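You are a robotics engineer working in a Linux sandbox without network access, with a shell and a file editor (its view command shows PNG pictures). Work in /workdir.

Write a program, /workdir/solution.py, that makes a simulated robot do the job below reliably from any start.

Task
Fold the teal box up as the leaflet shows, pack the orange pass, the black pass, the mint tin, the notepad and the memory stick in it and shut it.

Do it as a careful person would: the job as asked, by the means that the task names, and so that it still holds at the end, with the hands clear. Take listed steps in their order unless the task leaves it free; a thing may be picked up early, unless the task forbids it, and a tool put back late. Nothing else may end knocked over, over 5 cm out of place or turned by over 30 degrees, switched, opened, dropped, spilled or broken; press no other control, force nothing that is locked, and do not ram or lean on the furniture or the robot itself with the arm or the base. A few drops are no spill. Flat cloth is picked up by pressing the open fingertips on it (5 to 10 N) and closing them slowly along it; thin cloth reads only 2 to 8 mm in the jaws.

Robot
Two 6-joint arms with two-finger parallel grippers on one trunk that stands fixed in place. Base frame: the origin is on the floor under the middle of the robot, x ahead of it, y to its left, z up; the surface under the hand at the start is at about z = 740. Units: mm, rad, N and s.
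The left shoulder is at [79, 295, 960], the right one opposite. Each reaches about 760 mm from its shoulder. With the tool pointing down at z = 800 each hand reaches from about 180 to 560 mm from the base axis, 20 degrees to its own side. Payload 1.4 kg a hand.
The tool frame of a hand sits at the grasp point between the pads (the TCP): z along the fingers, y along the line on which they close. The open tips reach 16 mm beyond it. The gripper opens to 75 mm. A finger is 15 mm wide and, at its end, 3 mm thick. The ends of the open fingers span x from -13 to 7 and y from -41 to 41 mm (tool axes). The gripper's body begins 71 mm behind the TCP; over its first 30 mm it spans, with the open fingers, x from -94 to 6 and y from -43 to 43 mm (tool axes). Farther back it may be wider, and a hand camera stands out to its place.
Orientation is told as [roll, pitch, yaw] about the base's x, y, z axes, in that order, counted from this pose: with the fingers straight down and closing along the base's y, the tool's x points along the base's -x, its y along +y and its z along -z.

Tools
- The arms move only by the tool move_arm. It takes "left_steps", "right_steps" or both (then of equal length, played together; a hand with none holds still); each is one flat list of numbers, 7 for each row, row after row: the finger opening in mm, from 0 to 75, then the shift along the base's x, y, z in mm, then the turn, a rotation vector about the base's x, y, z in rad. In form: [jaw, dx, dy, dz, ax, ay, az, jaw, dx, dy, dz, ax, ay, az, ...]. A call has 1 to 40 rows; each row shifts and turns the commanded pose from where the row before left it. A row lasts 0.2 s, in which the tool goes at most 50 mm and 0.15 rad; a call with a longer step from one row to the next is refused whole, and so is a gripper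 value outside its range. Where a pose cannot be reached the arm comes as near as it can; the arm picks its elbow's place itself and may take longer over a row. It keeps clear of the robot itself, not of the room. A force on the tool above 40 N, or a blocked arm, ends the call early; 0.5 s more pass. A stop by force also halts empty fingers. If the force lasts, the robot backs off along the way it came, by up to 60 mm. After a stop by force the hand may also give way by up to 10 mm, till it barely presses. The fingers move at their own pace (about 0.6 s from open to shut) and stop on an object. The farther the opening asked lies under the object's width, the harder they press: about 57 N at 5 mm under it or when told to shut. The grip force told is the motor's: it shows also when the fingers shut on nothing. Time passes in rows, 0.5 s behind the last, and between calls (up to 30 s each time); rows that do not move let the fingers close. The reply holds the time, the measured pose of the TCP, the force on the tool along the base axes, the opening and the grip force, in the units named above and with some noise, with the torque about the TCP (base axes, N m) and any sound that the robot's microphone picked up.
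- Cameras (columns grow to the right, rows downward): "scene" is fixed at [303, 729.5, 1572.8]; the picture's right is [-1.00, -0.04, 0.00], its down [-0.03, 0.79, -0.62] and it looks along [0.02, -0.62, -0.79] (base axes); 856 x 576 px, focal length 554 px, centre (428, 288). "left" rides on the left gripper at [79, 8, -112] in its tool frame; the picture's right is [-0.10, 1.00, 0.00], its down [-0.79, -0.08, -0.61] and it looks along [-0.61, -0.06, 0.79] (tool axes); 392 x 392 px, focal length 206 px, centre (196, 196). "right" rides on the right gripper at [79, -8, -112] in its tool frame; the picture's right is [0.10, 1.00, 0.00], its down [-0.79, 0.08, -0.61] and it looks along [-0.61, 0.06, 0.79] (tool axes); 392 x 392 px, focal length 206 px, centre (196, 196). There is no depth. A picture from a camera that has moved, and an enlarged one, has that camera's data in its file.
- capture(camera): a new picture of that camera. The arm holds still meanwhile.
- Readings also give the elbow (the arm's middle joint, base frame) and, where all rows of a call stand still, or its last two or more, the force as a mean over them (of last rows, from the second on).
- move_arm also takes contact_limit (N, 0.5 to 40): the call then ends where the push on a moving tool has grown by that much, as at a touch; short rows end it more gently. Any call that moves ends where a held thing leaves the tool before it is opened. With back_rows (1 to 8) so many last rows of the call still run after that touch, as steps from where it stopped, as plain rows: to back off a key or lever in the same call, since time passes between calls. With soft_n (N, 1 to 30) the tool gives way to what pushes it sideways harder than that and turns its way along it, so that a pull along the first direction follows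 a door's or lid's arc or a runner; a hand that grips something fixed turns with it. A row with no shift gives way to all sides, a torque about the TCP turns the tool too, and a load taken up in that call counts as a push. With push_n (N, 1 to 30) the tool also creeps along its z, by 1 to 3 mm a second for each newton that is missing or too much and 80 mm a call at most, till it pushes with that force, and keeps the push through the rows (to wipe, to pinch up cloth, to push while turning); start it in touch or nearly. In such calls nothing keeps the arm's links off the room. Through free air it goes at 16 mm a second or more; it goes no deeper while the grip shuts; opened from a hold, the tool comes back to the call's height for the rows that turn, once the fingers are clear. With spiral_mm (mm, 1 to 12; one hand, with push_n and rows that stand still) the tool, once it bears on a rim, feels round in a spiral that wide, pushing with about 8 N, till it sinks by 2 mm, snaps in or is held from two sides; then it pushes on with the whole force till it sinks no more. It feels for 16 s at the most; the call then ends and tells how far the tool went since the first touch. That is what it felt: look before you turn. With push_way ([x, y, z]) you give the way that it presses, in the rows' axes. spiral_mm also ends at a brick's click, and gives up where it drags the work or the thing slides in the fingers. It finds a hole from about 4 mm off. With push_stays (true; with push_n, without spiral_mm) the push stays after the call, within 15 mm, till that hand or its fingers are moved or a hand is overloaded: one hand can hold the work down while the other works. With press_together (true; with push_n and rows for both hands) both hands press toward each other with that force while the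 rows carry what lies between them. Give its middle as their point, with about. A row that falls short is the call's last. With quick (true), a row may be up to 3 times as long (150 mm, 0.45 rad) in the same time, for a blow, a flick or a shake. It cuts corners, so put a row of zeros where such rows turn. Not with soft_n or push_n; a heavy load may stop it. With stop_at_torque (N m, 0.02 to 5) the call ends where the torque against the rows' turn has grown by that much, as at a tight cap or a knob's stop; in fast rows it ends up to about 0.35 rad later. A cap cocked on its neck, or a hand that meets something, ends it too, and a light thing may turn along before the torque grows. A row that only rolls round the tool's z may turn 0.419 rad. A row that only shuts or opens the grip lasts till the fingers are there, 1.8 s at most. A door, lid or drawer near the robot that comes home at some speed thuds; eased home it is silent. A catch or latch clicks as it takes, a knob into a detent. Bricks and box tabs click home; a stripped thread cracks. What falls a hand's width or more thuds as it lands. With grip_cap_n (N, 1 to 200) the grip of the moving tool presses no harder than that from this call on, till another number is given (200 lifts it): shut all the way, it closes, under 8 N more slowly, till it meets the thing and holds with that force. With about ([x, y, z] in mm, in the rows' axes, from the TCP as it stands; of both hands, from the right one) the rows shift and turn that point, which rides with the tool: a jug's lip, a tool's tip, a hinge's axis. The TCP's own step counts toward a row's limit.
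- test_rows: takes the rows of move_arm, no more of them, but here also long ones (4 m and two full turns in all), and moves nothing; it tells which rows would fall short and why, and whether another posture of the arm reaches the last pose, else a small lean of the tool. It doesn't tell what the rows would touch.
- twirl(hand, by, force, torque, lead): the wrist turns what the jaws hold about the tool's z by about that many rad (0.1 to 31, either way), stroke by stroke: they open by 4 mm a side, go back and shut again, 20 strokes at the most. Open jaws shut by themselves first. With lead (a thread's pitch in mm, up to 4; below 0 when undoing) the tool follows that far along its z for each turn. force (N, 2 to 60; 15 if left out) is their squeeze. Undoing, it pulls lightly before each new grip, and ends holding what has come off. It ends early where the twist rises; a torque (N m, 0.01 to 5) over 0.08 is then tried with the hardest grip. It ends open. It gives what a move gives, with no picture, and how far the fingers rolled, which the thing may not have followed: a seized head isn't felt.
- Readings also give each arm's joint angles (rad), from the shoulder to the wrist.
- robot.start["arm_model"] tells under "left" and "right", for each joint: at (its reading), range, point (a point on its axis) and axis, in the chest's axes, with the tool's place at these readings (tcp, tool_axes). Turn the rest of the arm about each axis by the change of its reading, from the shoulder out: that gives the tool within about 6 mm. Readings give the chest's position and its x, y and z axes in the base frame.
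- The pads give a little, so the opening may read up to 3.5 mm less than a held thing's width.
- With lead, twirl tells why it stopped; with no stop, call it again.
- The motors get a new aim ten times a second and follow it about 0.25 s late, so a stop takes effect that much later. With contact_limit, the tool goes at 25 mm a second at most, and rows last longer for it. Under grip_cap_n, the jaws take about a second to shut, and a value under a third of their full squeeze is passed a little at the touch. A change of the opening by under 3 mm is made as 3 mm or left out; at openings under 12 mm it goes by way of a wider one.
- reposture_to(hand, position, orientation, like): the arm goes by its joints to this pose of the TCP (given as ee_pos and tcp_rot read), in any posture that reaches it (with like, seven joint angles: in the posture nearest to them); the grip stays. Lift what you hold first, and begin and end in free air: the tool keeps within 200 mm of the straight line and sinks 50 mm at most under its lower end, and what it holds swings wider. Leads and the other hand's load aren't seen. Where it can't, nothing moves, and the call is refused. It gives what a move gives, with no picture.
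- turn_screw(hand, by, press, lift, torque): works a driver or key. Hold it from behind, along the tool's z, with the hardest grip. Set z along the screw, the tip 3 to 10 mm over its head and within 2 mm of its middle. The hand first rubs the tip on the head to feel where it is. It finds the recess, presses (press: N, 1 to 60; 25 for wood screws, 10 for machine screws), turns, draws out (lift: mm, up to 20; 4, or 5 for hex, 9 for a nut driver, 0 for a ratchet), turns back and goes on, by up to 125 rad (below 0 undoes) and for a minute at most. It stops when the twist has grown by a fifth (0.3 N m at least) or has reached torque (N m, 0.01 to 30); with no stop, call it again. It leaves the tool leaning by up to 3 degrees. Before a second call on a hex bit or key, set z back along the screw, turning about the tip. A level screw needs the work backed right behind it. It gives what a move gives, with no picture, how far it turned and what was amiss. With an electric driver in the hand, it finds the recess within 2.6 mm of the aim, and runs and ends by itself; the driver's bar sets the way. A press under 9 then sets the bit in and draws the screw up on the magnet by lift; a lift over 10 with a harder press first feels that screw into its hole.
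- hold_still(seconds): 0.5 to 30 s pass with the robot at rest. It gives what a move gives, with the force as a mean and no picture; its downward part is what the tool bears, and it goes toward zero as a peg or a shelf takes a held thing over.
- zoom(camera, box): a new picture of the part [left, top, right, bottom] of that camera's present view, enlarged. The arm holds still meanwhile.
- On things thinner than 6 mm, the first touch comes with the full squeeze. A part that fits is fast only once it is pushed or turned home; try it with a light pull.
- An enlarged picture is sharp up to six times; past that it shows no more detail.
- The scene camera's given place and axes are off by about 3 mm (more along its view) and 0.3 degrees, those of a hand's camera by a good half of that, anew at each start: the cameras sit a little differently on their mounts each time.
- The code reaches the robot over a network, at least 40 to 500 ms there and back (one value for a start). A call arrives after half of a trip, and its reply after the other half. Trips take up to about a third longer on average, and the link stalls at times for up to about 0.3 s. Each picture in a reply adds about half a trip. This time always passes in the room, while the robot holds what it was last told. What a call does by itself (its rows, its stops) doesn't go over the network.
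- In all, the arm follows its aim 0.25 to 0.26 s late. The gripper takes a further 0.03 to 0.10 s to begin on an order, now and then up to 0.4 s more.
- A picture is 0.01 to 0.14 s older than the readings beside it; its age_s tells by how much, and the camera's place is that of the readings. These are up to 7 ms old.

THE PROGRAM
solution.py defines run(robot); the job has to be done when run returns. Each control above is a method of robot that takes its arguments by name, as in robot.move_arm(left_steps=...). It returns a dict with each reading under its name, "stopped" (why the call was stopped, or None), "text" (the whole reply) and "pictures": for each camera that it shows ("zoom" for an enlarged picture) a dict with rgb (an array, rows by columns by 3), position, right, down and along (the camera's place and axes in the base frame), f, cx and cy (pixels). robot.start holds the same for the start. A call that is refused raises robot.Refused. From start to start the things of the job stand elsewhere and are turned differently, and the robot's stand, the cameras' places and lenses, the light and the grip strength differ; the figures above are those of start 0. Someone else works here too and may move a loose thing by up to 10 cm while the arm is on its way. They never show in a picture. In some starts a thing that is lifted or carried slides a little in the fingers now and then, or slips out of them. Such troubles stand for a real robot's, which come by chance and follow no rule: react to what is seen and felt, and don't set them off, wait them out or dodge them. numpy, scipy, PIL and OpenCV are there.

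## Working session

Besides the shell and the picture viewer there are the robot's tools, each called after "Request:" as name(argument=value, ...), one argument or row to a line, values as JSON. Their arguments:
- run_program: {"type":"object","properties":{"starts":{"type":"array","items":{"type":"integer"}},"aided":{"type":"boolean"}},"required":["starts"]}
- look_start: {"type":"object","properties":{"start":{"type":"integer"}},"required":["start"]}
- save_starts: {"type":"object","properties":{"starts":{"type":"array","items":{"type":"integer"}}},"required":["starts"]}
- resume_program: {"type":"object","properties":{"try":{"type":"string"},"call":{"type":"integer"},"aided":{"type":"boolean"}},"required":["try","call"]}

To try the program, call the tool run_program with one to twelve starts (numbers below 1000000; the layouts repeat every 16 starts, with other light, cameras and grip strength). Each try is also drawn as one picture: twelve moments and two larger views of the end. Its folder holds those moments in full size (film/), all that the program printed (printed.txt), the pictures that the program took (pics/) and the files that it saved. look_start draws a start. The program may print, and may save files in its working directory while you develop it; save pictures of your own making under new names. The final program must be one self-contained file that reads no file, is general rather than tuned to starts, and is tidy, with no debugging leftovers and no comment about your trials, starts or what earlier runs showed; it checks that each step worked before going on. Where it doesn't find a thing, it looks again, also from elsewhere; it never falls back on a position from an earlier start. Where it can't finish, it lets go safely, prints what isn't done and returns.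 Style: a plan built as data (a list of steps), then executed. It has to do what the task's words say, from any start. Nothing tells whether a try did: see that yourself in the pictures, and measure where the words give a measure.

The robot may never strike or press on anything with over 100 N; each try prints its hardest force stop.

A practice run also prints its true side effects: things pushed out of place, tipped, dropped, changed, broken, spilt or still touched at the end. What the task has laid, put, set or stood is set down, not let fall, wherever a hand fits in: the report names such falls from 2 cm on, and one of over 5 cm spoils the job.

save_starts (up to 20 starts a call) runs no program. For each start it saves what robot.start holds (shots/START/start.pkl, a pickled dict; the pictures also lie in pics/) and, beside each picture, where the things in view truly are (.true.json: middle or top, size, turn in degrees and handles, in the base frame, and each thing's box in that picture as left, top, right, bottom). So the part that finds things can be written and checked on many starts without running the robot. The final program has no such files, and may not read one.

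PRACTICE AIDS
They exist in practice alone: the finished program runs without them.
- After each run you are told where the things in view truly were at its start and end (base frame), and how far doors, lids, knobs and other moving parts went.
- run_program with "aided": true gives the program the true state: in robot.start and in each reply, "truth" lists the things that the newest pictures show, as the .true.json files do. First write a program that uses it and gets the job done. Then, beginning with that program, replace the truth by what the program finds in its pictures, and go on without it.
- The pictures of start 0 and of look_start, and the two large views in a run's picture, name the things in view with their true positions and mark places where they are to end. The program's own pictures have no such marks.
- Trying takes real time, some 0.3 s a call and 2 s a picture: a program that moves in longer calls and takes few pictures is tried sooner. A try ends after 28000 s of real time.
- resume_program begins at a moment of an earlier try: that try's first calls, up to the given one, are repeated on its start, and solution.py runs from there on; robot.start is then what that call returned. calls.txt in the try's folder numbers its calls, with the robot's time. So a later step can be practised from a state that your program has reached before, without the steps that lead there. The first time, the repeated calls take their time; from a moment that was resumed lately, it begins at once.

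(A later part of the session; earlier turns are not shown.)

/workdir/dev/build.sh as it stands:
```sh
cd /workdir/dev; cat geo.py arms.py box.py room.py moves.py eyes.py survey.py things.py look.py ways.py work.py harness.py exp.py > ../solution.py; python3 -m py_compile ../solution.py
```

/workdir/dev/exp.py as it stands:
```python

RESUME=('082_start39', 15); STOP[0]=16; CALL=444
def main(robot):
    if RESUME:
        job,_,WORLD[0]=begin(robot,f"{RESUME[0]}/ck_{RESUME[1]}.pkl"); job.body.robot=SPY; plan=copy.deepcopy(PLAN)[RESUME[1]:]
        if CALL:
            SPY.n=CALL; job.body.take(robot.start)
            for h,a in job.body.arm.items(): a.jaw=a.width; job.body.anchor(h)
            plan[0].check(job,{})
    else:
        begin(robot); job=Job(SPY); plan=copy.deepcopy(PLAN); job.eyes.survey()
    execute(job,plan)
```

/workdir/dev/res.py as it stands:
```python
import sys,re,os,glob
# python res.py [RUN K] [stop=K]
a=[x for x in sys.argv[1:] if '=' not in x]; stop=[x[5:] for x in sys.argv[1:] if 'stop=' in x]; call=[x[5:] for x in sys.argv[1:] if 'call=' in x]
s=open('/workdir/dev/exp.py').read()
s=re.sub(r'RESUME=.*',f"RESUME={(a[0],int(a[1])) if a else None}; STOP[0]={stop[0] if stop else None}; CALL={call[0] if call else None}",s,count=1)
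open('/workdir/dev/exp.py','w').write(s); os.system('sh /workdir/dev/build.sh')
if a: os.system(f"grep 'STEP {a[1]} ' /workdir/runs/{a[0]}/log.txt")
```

```bash
cd /workdir/dev && python res.py && wc -l *.py ../solution.py
```

```text
   216 arms.py
    92 box.py
    14 calls.py
    39 dry.py
     8 ed.py
    12 exp.py
    44 exp_070_tuck.py
    12 exp_base.py
   214 eyes.py
   179 geo.py
   101 harness.py
    24 lay.py
    18 load.py
   172 look.py
    14 maps.py
   187 moves.py
    13 pics.py
     7 res.py
   125 room.py
     5 setmain.py
    18 sm.py
    93 survey.py
    13 t.py
    78 things.py
    17 tools.py
    52 vt.py
    11 vw.py
   174 ways.py
   667 work.py
  2310 ../solution.py
  4929 total
```

Request:
run_program(
  starts=[48,49,50,51,52,53,54,57,60,62,58,55],
  aided=true,
)

```text
start 48: the program ran to its end; ended at 1376 s after 703 calls; force stops 0; side effects: none; picture: runs/084_start48/film.png
truly, at the start (base frame, mm): teal box middle [365.0, -128.0, 741.0], turned -2.0 degrees; orange pass middle [271.0, -389.0, 748.0], turned -129.0 degrees; teal box inside top [365.0, -126.0, 743.0], turned -2.0 degrees; black pass middle [449.0, -418.0, 748.0], turned 164.0 degrees; mint tin middle [298.0, 353.0, 749.0], turned -4.0 degrees; notepad middle [403.0, 476.0, 749.0], turned -64.0 degrees; memory stick middle [384.0, 349.0, 749.0], turned 103.0 degrees; teal box lid middle [374.0, 104.0, 741.0], turned to 0.0 degrees (shut 90.0, open 0.0); teal box left lid wing middle [252.0, 112.0, 741.0], turned to 0.0 degrees (shut 90.0, open 0.0); teal box left side middle [232.0, -122.0, 741.0], turned to 0.0 degrees (shut 90.0, open 0.0); teal box back wall middle [370.0, -9.0, 741.0], turned to -0.0 degrees (shut 90.0, open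 0.0); teal box left back ear middle [237.0, -5.0, 741.0], turned to 0.0 degrees (shut 90.0, open 0.0); teal box lid flap middle [379.0, 212.0, 741.0], turned to 0.0 degrees (shut 90.0, open 0.0); teal box front wall middle [360.0, -246.0, 741.0], turned to -0.0 degrees (shut 90.0, open 0.0); teal box left front ear middle [227.0, -239.0, 741.0], turned to -0.0 degrees (shut 90.0, open 0.0); teal box wall top middle [358.0, -276.0, 741.0], turned to -0.0 degrees (shut 90.0, open 0.0)
truly, at the end (base frame, mm): teal box middle [362.0, -58.0, 741.0], turned -2.0 degrees; orange pass middle [307.0, -82.0, 751.0], turned -179.0 degrees; teal box inside top [362.0, -57.0, 743.0], turned -2.0 degrees; black pass middle [418.0, -86.0, 751.0], turned 178.0 degrees; mint tin middle [325.0, 0.0, 752.0], turned 178.0 degrees; notepad middle [400.0, -4.0, 752.0], turned 179.0 degrees; memory stick middle [360.0, -66.0, 752.0], turned 89.0 degrees; teal box lid flap middle [367.0, 103.0, 949.0], turned to 78.8 degrees (shut 90.0, open 0.0); teal box lid middle [367.0, 100.0, 856.0], turned to 39.1 degrees (shut 90.0, open 0.0); teal box left lid wing middle [265.0, 84.0, 864.0], turned to 90.3 degrees (shut 90.0, open 0.0); teal box right lid wing middle [467.0, 77.0, 864.0], turned to 93.8 degrees (shut 90.0, open 0.0); teal box left back ear middle [287.0, 31.0, 768.0], turned to 92.0 degrees (shut 90.0, open 0.0); teal box back wall middle [366.0, 55.0, 757.0], turned to 35.2 degrees (shut 90.0, open 0.0); teal box left side middle [255.0, -55.0, 768.0], turned to 89.2 degrees (shut 90.0, open 0.0); teal box right side middle [469.0, -62.0, 768.0], turned to 89.2 degrees (shut 90.0, open 0.0); teal box wall top middle [359.0, -147.0, 795.0], turned to 88.4 degrees (shut 90.0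, open 0.0)
truly, parts that move: teal box lid turns from 90 (shut) to 0 (open) degrees: 0 at the start, -1.8 to 78.2 on the way, 39.1 at the end; teal box left lid wing turns from 90 (shut) to 0 (open) degrees: 0 at the start, 0 to 155.1 on the way, 90.3 at the end; teal box left side turns from 90 (shut) to 0 (open) degrees: 0 at the start, 0 to 160.2 on the way, 89.2 at the end; teal box back wall turns from 90 (shut) to 0 (open) degrees: -0 at the start, -0.1 to 35.2 on the way, 35.2 at the end; teal box left back ear turns from 90 (shut) to 0 (open) degrees: 0 at the start, -76.1 to 156 on the way, 92 at the end; teal box lid flap turns from 90 (shut) to 0 (open) degrees: 0 at the start, 0 to 132.1 on the way, 78.8 at the end; teal box front wall turns from 90 (shut) to 0 (open) degrees: -0 at the start, -0.1 to 90.5 on the way, 89.5 at the end; teal box left front ear turns from 90 (shut) to 0 (open) degrees: -0 at the start, -75.5 to 138.1 on the way, 89.6 at the end
EXC

start 49: the program ran to its end; ended at 1482 s after 648 calls; force stops 0; side effects: none; picture: runs/084_start49/film.png
truly, at the start (base frame, mm): teal box middle [402.0, -4.0, 741.0], turned -7.0 degrees; orange pass middle [357.0, -342.0, 748.0], turned 148.0 degrees; teal box inside top [402.0, -2.0, 743.0], turned -7.0 degrees; black pass middle [553.0, -266.0, 748.0], turned 24.0 degrees; mint tin middle [296.0, 429.0, 749.0], turned -62.0 degrees; notepad middle [418.0, 425.0, 749.0], turned 90.0 degrees; memory stick middle [639.0, 374.0, 749.0], turned -112.0 degrees; teal box left lid wing middle [310.0, 245.0, 741.0], turned to 0.0 degrees (shut 90.0, open 0.0); teal box lid middle [432.0, 225.0, 741.0], turned to 0.0 degrees (shut 90.0, open 0.0); teal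 box left back ear middle [285.0, 130.0, 741.0], turned to 0.0 degrees (shut 90.0, open 0.0); teal box back wall middle [417.0, 113.0, 741.0], turned to -0.0 degrees (shut 90.0, open 0.0); teal box lid flap middle [446.0, 333.0, 741.0], turned to 0.0 degrees (shut 90.0, open 0.0); teal box right lid wing middle [554.0, 213.0, 741.0], turned to 0.0 degrees (shut 90.0, open 0.0); teal box right back ear middle [549.0, 96.0, 741.0], turned to 0.0 degrees (shut 90.0, open 0.0); teal box left side middle [270.0, 13.0, 741.0], turned to 0.0 degrees (shut 90.0, open 0.0); green lanyard head middle [300.0, -689.0, 795.0], turned -90.0 degrees
truly, at the end (base frame, mm): teal box middle [384.0, -36.0, 741.0], turned 0.0 degrees; orange pass middle [331.0, -58.0, 751.0], turned -180.0 degrees; teal box inside top [384.0, -35.0, 743.0], turned 0.0 degrees; mint tin middle [296.0, 429.0, 749.0], turned -62.0 degrees; notepad middle [418.0, 425.0, 749.0], turned 90.0 degrees; memory stick middle [497.0, 489.0, 749.0], turned -95.0 degrees; teal box lid flap middle [384.0, 275.0, 813.0], turned to 80.1 degrees (shut 90.0, open 0.0); green lanyard head middle [300.0, -689.0, 795.0], turned -90.0 degrees; teal box left lid wing middle [282.0, 190.0, 793.0], turned to 88.9 degrees (shut 90.0, open 0.0); pass sleeve middle [200.0, -761.0, 784.0], turned -90.0 degrees; teal box lid middle [384.0, 191.0, 772.0], turned to -1.6 degrees (shut 90.0, open 0.0); long lanyard rest middle [291.0, -765.0, 765.0], turned -90.0 degrees; teal box right lid wing middle [484.0, 191.0, 793.0], turned to 94.1 degrees (shut 90.0, open 0.0); teal box wall top middle [384.0, -125.0, 794.0], turned to 90.6 degrees (shut 90.0, open 0.0); teal box front wall middle [384.0, -128.0, 768.0], turned to 89.5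 degrees (shut 90.0, open 0.0); teal box inner wall middle [384.0, -121.0, 768.0], turned to 88.6 degrees (shut 90.0, open 0.0)
truly, parts that move: teal box left lid wing turns from 90 (shut) to 0 (open) degrees: 0 at the start, 0 to 149.3 on the way, 88.9 at the end; teal box lid turns from 90 (shut) to 0 (open) degrees: 0 at the start, -1.6 to 10.3 on the way, -1.6 at the end; teal box left back ear turns from 90 (shut) to 0 (open) degrees: 0 at the start, -75.7 to 158.8 on the way, 94.5 at the end; teal box back wall turns from 90 (shut) to 0 (open) degrees: -0 at the start, -0.1 to 13.8 on the way, 13.8 at the end; teal box lid flap turns from 90 (shut) to 0 (open) degrees: 0 at the start, 0 to 135.3 on the way, 80.1 at the end; teal box right lid wing turns from 90 (shut) to 0 (open) degrees: 0 at the start, 0 to 158 on the way, 94.1 at the end; teal box right back ear turns from 90 (shut) to 0 (open) degrees: 0 at the start, -76.3 to 164.9 on the way, 98.3 at the end; teal box left side turns from 90 (shut) to 0 (open) degrees: 0 at the start, 0 to 160.1 on the way, 90.5 at the end
EXC

start 50: the program ran to its end; ended at 2003 s after 841 calls; force stops 0; side effects: none; picture: runs/084_start50/film.png
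truly, at the start (base frame, mm): teal box middle [419.0, -103.0, 741.0], turned -3.0 degrees; orange pass middle [321.0, -409.0, 748.0], turned 29.0 degrees; teal box inside top [419.0, -102.0, 743.0], turned -3.0 degrees; black pass middle [567.0, -400.0, 748.0], turned 39.0 degrees; mint tin middle [531.0, 318.0, 749.0], turned 171.0 degrees; notepad middle [352.0, 313.0, 749.0], turned 52.0 degrees; memory stick middle [613.0, 414.0, 749.0], turned 155.0 degrees; teal box left front ear middle [280.0, -214.0, 741.0], turned to -0.0 degrees (shut 90.0, open 0.0); teal box front wall middle [413.0, -222.0, 741.0], turned to -0.0 degrees (shut 90.0, open 0.0); teal box wall top middle [411.0, -251.0, 741.0], turned to -0.0 degrees (shut 90.0, open 0.0); teal box inner wall middle [410.0, -281.0, 741.0], turned to -0.0 degrees (shut 90.0, open 0.0); teal box left side middle [286.0, -97.0, 741.0], turned to 0.0 degrees (shut 90.0, open 0.0); teal box right front ear middle [545.0, -228.0, 741.0], turned to -0.0 degrees (shut 90.0, open 0.0); teal box left back ear middle [292.0, 21.0, 741.0], turned to 0.0 degrees (shut 90.0, open 0.0); teal box back wall middle [425.0, 15.0, 741.0], turned to -0.0 degrees (shut 90.0, open 0.0); teal box right side middle [552.0, -110.0, 741.0], turned to 0.0 degrees (shut 90.0, open 0.0)
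truly, at the end (base frame, mm): teal box middle [385.0, -35.0, 741.0], turned 3.0 degrees; teal box inside top [385.0, -33.0, 743.0], turned 3.0 degrees; green lanyard head middle [350.0, -789.0, 795.0], turned -90.0 degrees; teal box wall top middle [391.0, -123.0, 795.0], turned to 82.8 degrees (shut 90.0, open 0.0); teal box front wall middle [391.0, -127.0, 768.0], turned to 89.5 degrees (shut 90.0, open 0.0); teal box inner wall middle [390.0, -119.0, 769.0], turned to 96.4 degrees (shut 90.0, open 0.0); teal box lid flap middle [390.0, -115.0, 773.0], turned to 87.9 degrees (shut 90.0, open 0.0)
truly, parts that move: teal box left front ear turns from 90 (shut) to 0 (open) degrees: -0 at the start, -72.9 to 137.2 on the way, 89.6 at the end; teal box front wall turns from 90 (shut) to 0 (open) degrees: -0 at the start, -1 to 90.5 on the way, 89.5 at the end; teal box wall top turns from 90 (shut) to 0 (open) degrees: -0 at the start, -0 to 83 on the way, 82.8 at the end; teal box inner wall turns from 90 (shut) to 0 (open) degrees: -0 at the start, -0.1 to 124.5 on the way, 96.4 at the end; teal box left side turns from 90 (shut) to 0 (open) degrees: 0 at the start, 0 to 159.8 on the way, 89.7 at the end; teal box right front ear turns from 90 (shut) to 0 (open) degrees: -0 at the start, -40.4 to 150.6 on the way, 89.6 at the end; teal box left back ear turns from 90 (shut) to 0 (open) degrees: 0 at the start, -74.9 to 154.1 on the way, 91.7 at the end; teal box back wall turns from 90 (shut) to 0 (open) degrees: -0 at the start, -0.1 to 90.5 on the way, 87.9 at the end

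start 51: the program ran to its end; ended at 1632 s after 797 calls; force stops 0; side effects: none; picture: runs/084_start51/film.png
truly, at the start (base frame, mm): teal box middle [374.0, -178.0, 741.0], turned 15.0 degrees; orange pass middle [288.0, -488.0, 748.0], turned 118.0 degrees; teal box inside top [374.0, -176.0, 743.0], turned 15.0 degrees; black pass middle [593.0, -508.0, 748.0], turned 126.0 degrees; mint tin middle [272.0, 257.0, 749.0], turned 60.0 degrees; notepad middle [374.0, 344.0, 749.0], turned 155.0 degrees; memory stick middle [613.0, 230.0, 749.0], turned 9.0 degrees; teal box front wall middle [404.0, -292.0, 741.0], turned to -0.0 degrees (shut 90.0, open 0.0); teal box wall top middle [412.0, -321.0, 741.0], turned to -0.0 degrees (shut 90.0, open 0.0); teal box inner wall middle [419.0, -349.0, 741.0], turned to -0.0 degrees (shut 90.0, open 0.0); teal box left front ear middle [275.0, -325.0, 741.0], turned to -0.0 degrees (shut 90.0, open 0.0); teal box left side middle [245.0, -211.0, 741.0], turned to 0.0 degrees (shut 90.0, open 0.0); teal box right front ear middle [533.0, -257.0, 741.0], turned to -0.0 degrees (shut 90.0, open 0.0); teal box right side middle [503.0, -144.0, 741.0], turned to 0.0 degrees (shut 90.0, open 0.0); teal box back wall middle [344.0, -63.0, 741.0], turned to -0.0 degrees (shut 90.0, open 0.0); teal box left back ear middle [216.0, -98.0, 741.0], turned to 0.0 degrees (shut 90.0, open 0.0)
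truly, at the end (base frame, mm): teal box middle [373.0, -106.0, 741.0], turned -8.0 degrees; teal box wall top middle [361.0, -194.0, 794.0], turned to 91.0 degrees (shut 90.0, open 0.0); teal box front wall middle [361.0, -197.0, 768.0], turned to 89.5 degrees (shut 90.0, open 0.0); teal box inner wall middle [362.0, -190.0, 768.0], turned to 88.3 degrees (shut 90.0, open 0.0); teal box lid flap middle [362.0, -185.0, 767.0], turned to 86.0 degrees (shut 90.0, open 0.0); green lanyard head middle [300.0, -839.0, 795.0], turned -90.0 degrees; teal box lid middle [374.0, -99.0, 792.0], turned to 93.8 degrees (shut 90.0, open 0.0); teal box left side middle [268.0, -91.0, 768.0], turned to 90.0 degrees (shut 90.0, open 0.0); teal box left lid wing middle [273.0, -88.0, 771.0], turned to 89.7 degrees (shut 90.0, open 0.0)
truly, parts that move: teal box front wall turns from 90 (shut) to 0 (open) degrees: -0 at the start, -0.1 to 90.6 on the way, 89.5 at the end; teal box wall top turns from 90 (shut) to 0 (open) degrees: -0 at the start, -0 to 111.5 on the way, 91 at the end; teal box inner wall turns from 90 (shut) to 0 (open) degrees: -0 at the start, -1.7 to 110.3 on the way, 88.3 at the end; teal box left front ear turns from 90 (shut) to 0 (open) degrees: -0 at the start, -76.6 to 138.9 on the way, 89.6 at the end; teal box left side turns from 90 (shut) to 0 (open) degrees: 0 at the start, 0 to 160.3 on the way, 90 at the end; teal box right front ear turns from 90 (shut) to 0 (open) degrees: -0 at the start, -76.1 to 149.9 on the way, 89.6 at the end; teal box right side turns from 90 (shut) to 0 (open) degrees: 0 at the start, 0 to 160.2 on the way, 89.9 at the end; teal box back wall turns from 90 (shut) to 0 (open) degrees: -0 at the start, -0.1 to 87.9 on the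 way, 87.9 at the end

start 52: the program ran to its end; ended at 2122 s after 1046 calls; force stops 2, the hardest at 40 N; side effects: welcome lid is still touched; picture: runs/084_start52/film.png
truly, at the start (base frame, mm): teal box middle [522.0, -85.0, 741.0], turned 32.0 degrees; orange pass middle [418.0, -334.0, 748.0], turned 51.0 degrees; teal box inside top [521.0, -84.0, 743.0], turned 32.0 degrees; black pass middle [631.0, -383.0, 748.0], turned 0.0 degrees; mint tin middle [536.0, 287.0, 749.0], turned -44.0 degrees; notepad middle [651.0, 494.0, 749.0], turned -43.0 degrees; memory stick middle [446.0, 491.0, 749.0], turned 15.0 degrees; teal box lid flap middle [344.0, 204.0, 741.0], turned to 0.0 degrees (shut 90.0, open 0.0); teal box left front ear middle [470.0, -255.0, 741.0], turned to -0.0 degrees (shut 90.0, open 0.0); teal box left side middle [408.0, -155.0, 741.0], turned to 0.0 degrees (shut 90.0, open 0.0); green lanyard head middle [450.0, -739.0, 795.0], turned -90.0 degrees
truly, at the end (base frame, mm): teal box middle [418.0, -185.0, 741.0], turned 3.0 degrees; orange pass middle [363.0, -200.0, 751.0], turned 3.0 degrees; teal box inside top [418.0, -183.0, 743.0], turned 3.0 degrees; black pass middle [477.0, -192.0, 751.0], turned 2.0 degrees; mint tin middle [376.0, -127.0, 752.0], turned 4.0 degrees; notepad middle [453.0, -125.0, 752.0], turned -177.0 degrees; memory stick middle [417.0, -189.0, 752.0], turned -86.0 degrees; teal box lid flap middle [413.0, -94.0, 967.0], turned to 80.1 degrees (shut 90.0, open 0.0); teal box wall top middle [423.0, -273.0, 794.0], turned to 91.0 degrees (shut 90.0, open 0.0); teal box lid middle [412.0, -72.0, 877.0], turned to 24.3 degrees (shut 90.0, open 0.0); teal box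 inner wall middle [422.0, -269.0, 768.0], turned to 88.2 degrees (shut 90.0, open 0.0); teal box front wall middle [423.0, -276.0, 768.0], turned to 89.5 degrees (shut 90.0, open 0.0); teal box right lid wing middle [518.0, -86.0, 880.0], turned to 79.6 degrees (shut 90.0, open 0.0); teal box left front ear middle [345.0, -277.0, 768.0], turned to 89.6 degrees (shut 90.0, open 0.0); teal box right side middle [524.0, -179.0, 768.0], turned to 89.8 degrees (shut 90.0, open 0.0); teal box left side middle [311.0, -190.0, 768.0], turned to 89.6 degrees (shut 90.0, open 0.0)
truly, parts that move: teal box lid flap turns from 90 (shut) to 0 (open) degrees: 0 at the start, 0 to 134.6 on the way, 80.1 at the end; teal box left front ear turns from 90 (shut) to 0 (open) degrees: -0 at the start, -78 to 141.8 on the way, 89.6 at the end; teal box left side turns from 90 (shut) to 0 (open) degrees: 0 at the start, 0 to 160.8 on the way, 89.6 at the end; teal box right lid wing turns from 90 (shut) to 0 (open) degrees: 0 at the start, 0 to 153.9 on the way, 79.6 at the end; teal box lid turns from 90 (shut) to 0 (open) degrees: -0 at the start, -1.7 to 39.7 on the way, 24.3 at the end; teal box back wall turns from 90 (shut) to 0 (open) degrees: -0 at the start, -0.1 to 90.7 on the way, 57.7 at the end; teal box left lid wing turns from 90 (shut) to 0 (open) degrees: 0 at the start, 0 to 144.3 on the way, 79.7 at the end; teal box left back ear turns from 90 (shut) to 0 (open) degrees: 0 at the start, -77.9 to 149.7 on the way, 89.2 at the end
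EXC

start 53: the program ran to its end; ended at 1813 s after 786 calls; force stops 0; side effects: none; picture: runs/084_start53/film.png
truly, at the start (base frame, mm): teal box middle [357.0, -60.0, 741.0], turned 4.0 degrees; orange pass middle [246.0, -398.0, 748.0], turned 159.0 degrees; teal box inside top [357.0, -59.0, 743.0], turned 4.0 degrees; black pass middle [498.0, -349.0, 748.0], turned 16.0 degrees; mint tin middle [267.0, 475.0, 749.0], turned -72.0 degrees; notepad middle [470.0, 320.0, 749.0], turned 128.0 degrees; memory stick middle [345.0, 509.0, 749.0], turned 81.0 degrees; teal box left lid wing middle [220.0, 166.0, 741.0], turned to 0.0 degrees (shut 90.0, open 0.0); teal box lid middle [343.0, 170.0, 741.0], turned to 0.0 degrees (shut 90.0, open 0.0); teal box lid flap middle [336.0, 279.0, 741.0], turned to 0.0 degrees (shut 90.0, open 0.0); teal box left back ear middle [217.0, 48.0, 741.0], turned to 0.0 degrees (shut 90.0, open 0.0); teal box back wall middle [350.0, 58.0, 741.0], turned to -0.0 degrees (shut 90.0, open 0.0); teal box inner wall middle [369.0, -238.0, 741.0], turned to -0.0 degrees (shut 90.0, open 0.0); teal box right lid wing middle [465.0, 182.0, 741.0], turned to 0.0 degrees (shut 90.0, open 0.0); teal box wall top middle [367.0, -208.0, 741.0], turned to -0.0 degrees (shut 90.0, open 0.0); teal box right back ear middle [483.0, 65.0, 741.0], turned to 0.0 degrees (shut 90.0, open 0.0)
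truly, at the end (base frame, mm): green lanyard head middle [250.0, -739.0, 795.0], turned -90.0 degrees; teal box wall top middle [407.0, -139.0, 794.0], turned to 90.6 degrees (shut 90.0, open 0.0); long lanyard rest middle [241.0, -815.0, 765.0], turned -90.0 degrees; teal box front wall middle [407.0, -142.0, 768.0], turned to 89.5 degrees (shut 90.0, open 0.0); teal box inner wall middle [407.0, -135.0, 768.0], turned to 88.6 degrees (shut 90.0, open 0.0); teal box lid flap middle [407.0, -131.0, 772.0], turned to 87.7 degrees (shut 90.0, open 0.0)
truly, parts that move: teal box left lid wing turns from 90 (shut) to 0 (open) degrees: 0 at the start, 0 to 152.5 on the way, 90.8 at the end; teal box lid turns from 90 (shut) to 0 (open) degrees: 0 at the start, -1.8 to 92.6 on the way, 92.1 at the end; teal box lid flap turns from 90 (shut) to 0 (open) degrees: 0 at the start, 0 to 136.5 on the way, 87.7 at the end; teal box left back ear turns from 90 (shut) to 0 (open) degrees: 0 at the start, -76.6 to 156.4 on the way, 92.7 at the end; teal box back wall turns from 90 (shut) to 0 (open) degrees: -0 at the start, -0.1 to 89.6 on the way, 88.1 at the end; teal box inner wall turns from 90 (shut) to 0 (open) degrees: -0 at the start, -1.1 to 110.2 on the way, 88.6 at the end; teal box right lid wing turns from 90 (shut) to 0 (open) degrees: 0 at the start, 0 to 152.1 on the way, 90.4 at the end; teal box wall top turns from 90 (shut) to 0 (open) degrees: -0 at the start, -0 to 105.9 on the way, 90.6 at the end

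start 54: the program ran to its end; ended at 1464 s after 630 calls; force stops 3, the hardest at 40 N; side effects: welcome right side is still touched; picture: runs/084_start54/film.png
truly, at the start (base frame, mm): teal box middle [509.0, 59.0, 741.0], turned 13.0 degrees; orange pass middle [446.0, -266.0, 748.0], turned 48.0 degrees; teal box inside top [508.0, 60.0, 743.0], turned 13.0 degrees; black pass middle [682.0, -235.0, 748.0], turned -95.0 degrees; mint tin middle [541.0, 587.0, 749.0], turned -12.0 degrees; notepad middle [449.0, 536.0, 749.0], turned -7.0 degrees; memory stick middle [704.0, 374.0, 749.0], turned 113.0 degrees; teal box left lid wing middle [336.0, 259.0, 741.0], turned to 0.0 degrees (shut 90.0, open 0.0); teal box lid middle [456.0, 284.0, 741.0], turned to 0.0 degrees (shut 90.0, open 0.0); teal box lid flap middle [431.0, 389.0, 741.0], turned to 0.0 degrees (shut 90.0, open 0.0); teal box left back ear middle [352.0, 143.0, 741.0], turned to 0.0 degrees (shut 90.0, open 0.0); teal box back wall middle [482.0, 174.0, 741.0], turned to -0.0 degrees (shut 90.0, open 0.0); teal box right lid wing middle [575.0, 315.0, 741.0], turned to 0.0 degrees (shut 90.0, open 0.0); teal box left side middle [379.0, 28.0, 741.0], turned to 0.0 degrees (shut 90.0, open 0.0); teal box right back ear middle [611.0, 203.0, 741.0], turned to 0.0 degrees (shut 90.0, open 0.0); green lanyard head middle [450.0, -689.0, 795.0], turned -90.0 degrees
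truly, at the end (base frame, mm): teal box middle [150.0, -42.0, 201.0], turned 178.0 degrees; orange pass middle [446.0, -266.0, 748.0], turned 48.0 degrees; teal box inside top [149.0, -41.0, 200.0], turned 178.0 degrees; black pass middle [548.0, -223.0, 748.0], turned -123.0 degrees; mint tin middle [394.0, 642.0, 749.0], turned 1.0 degrees; notepad middle [449.0, 536.0, 749.0], turned -7.0 degrees; memory stick middle [467.0, 610.0, 749.0], turned -130.0 degrees
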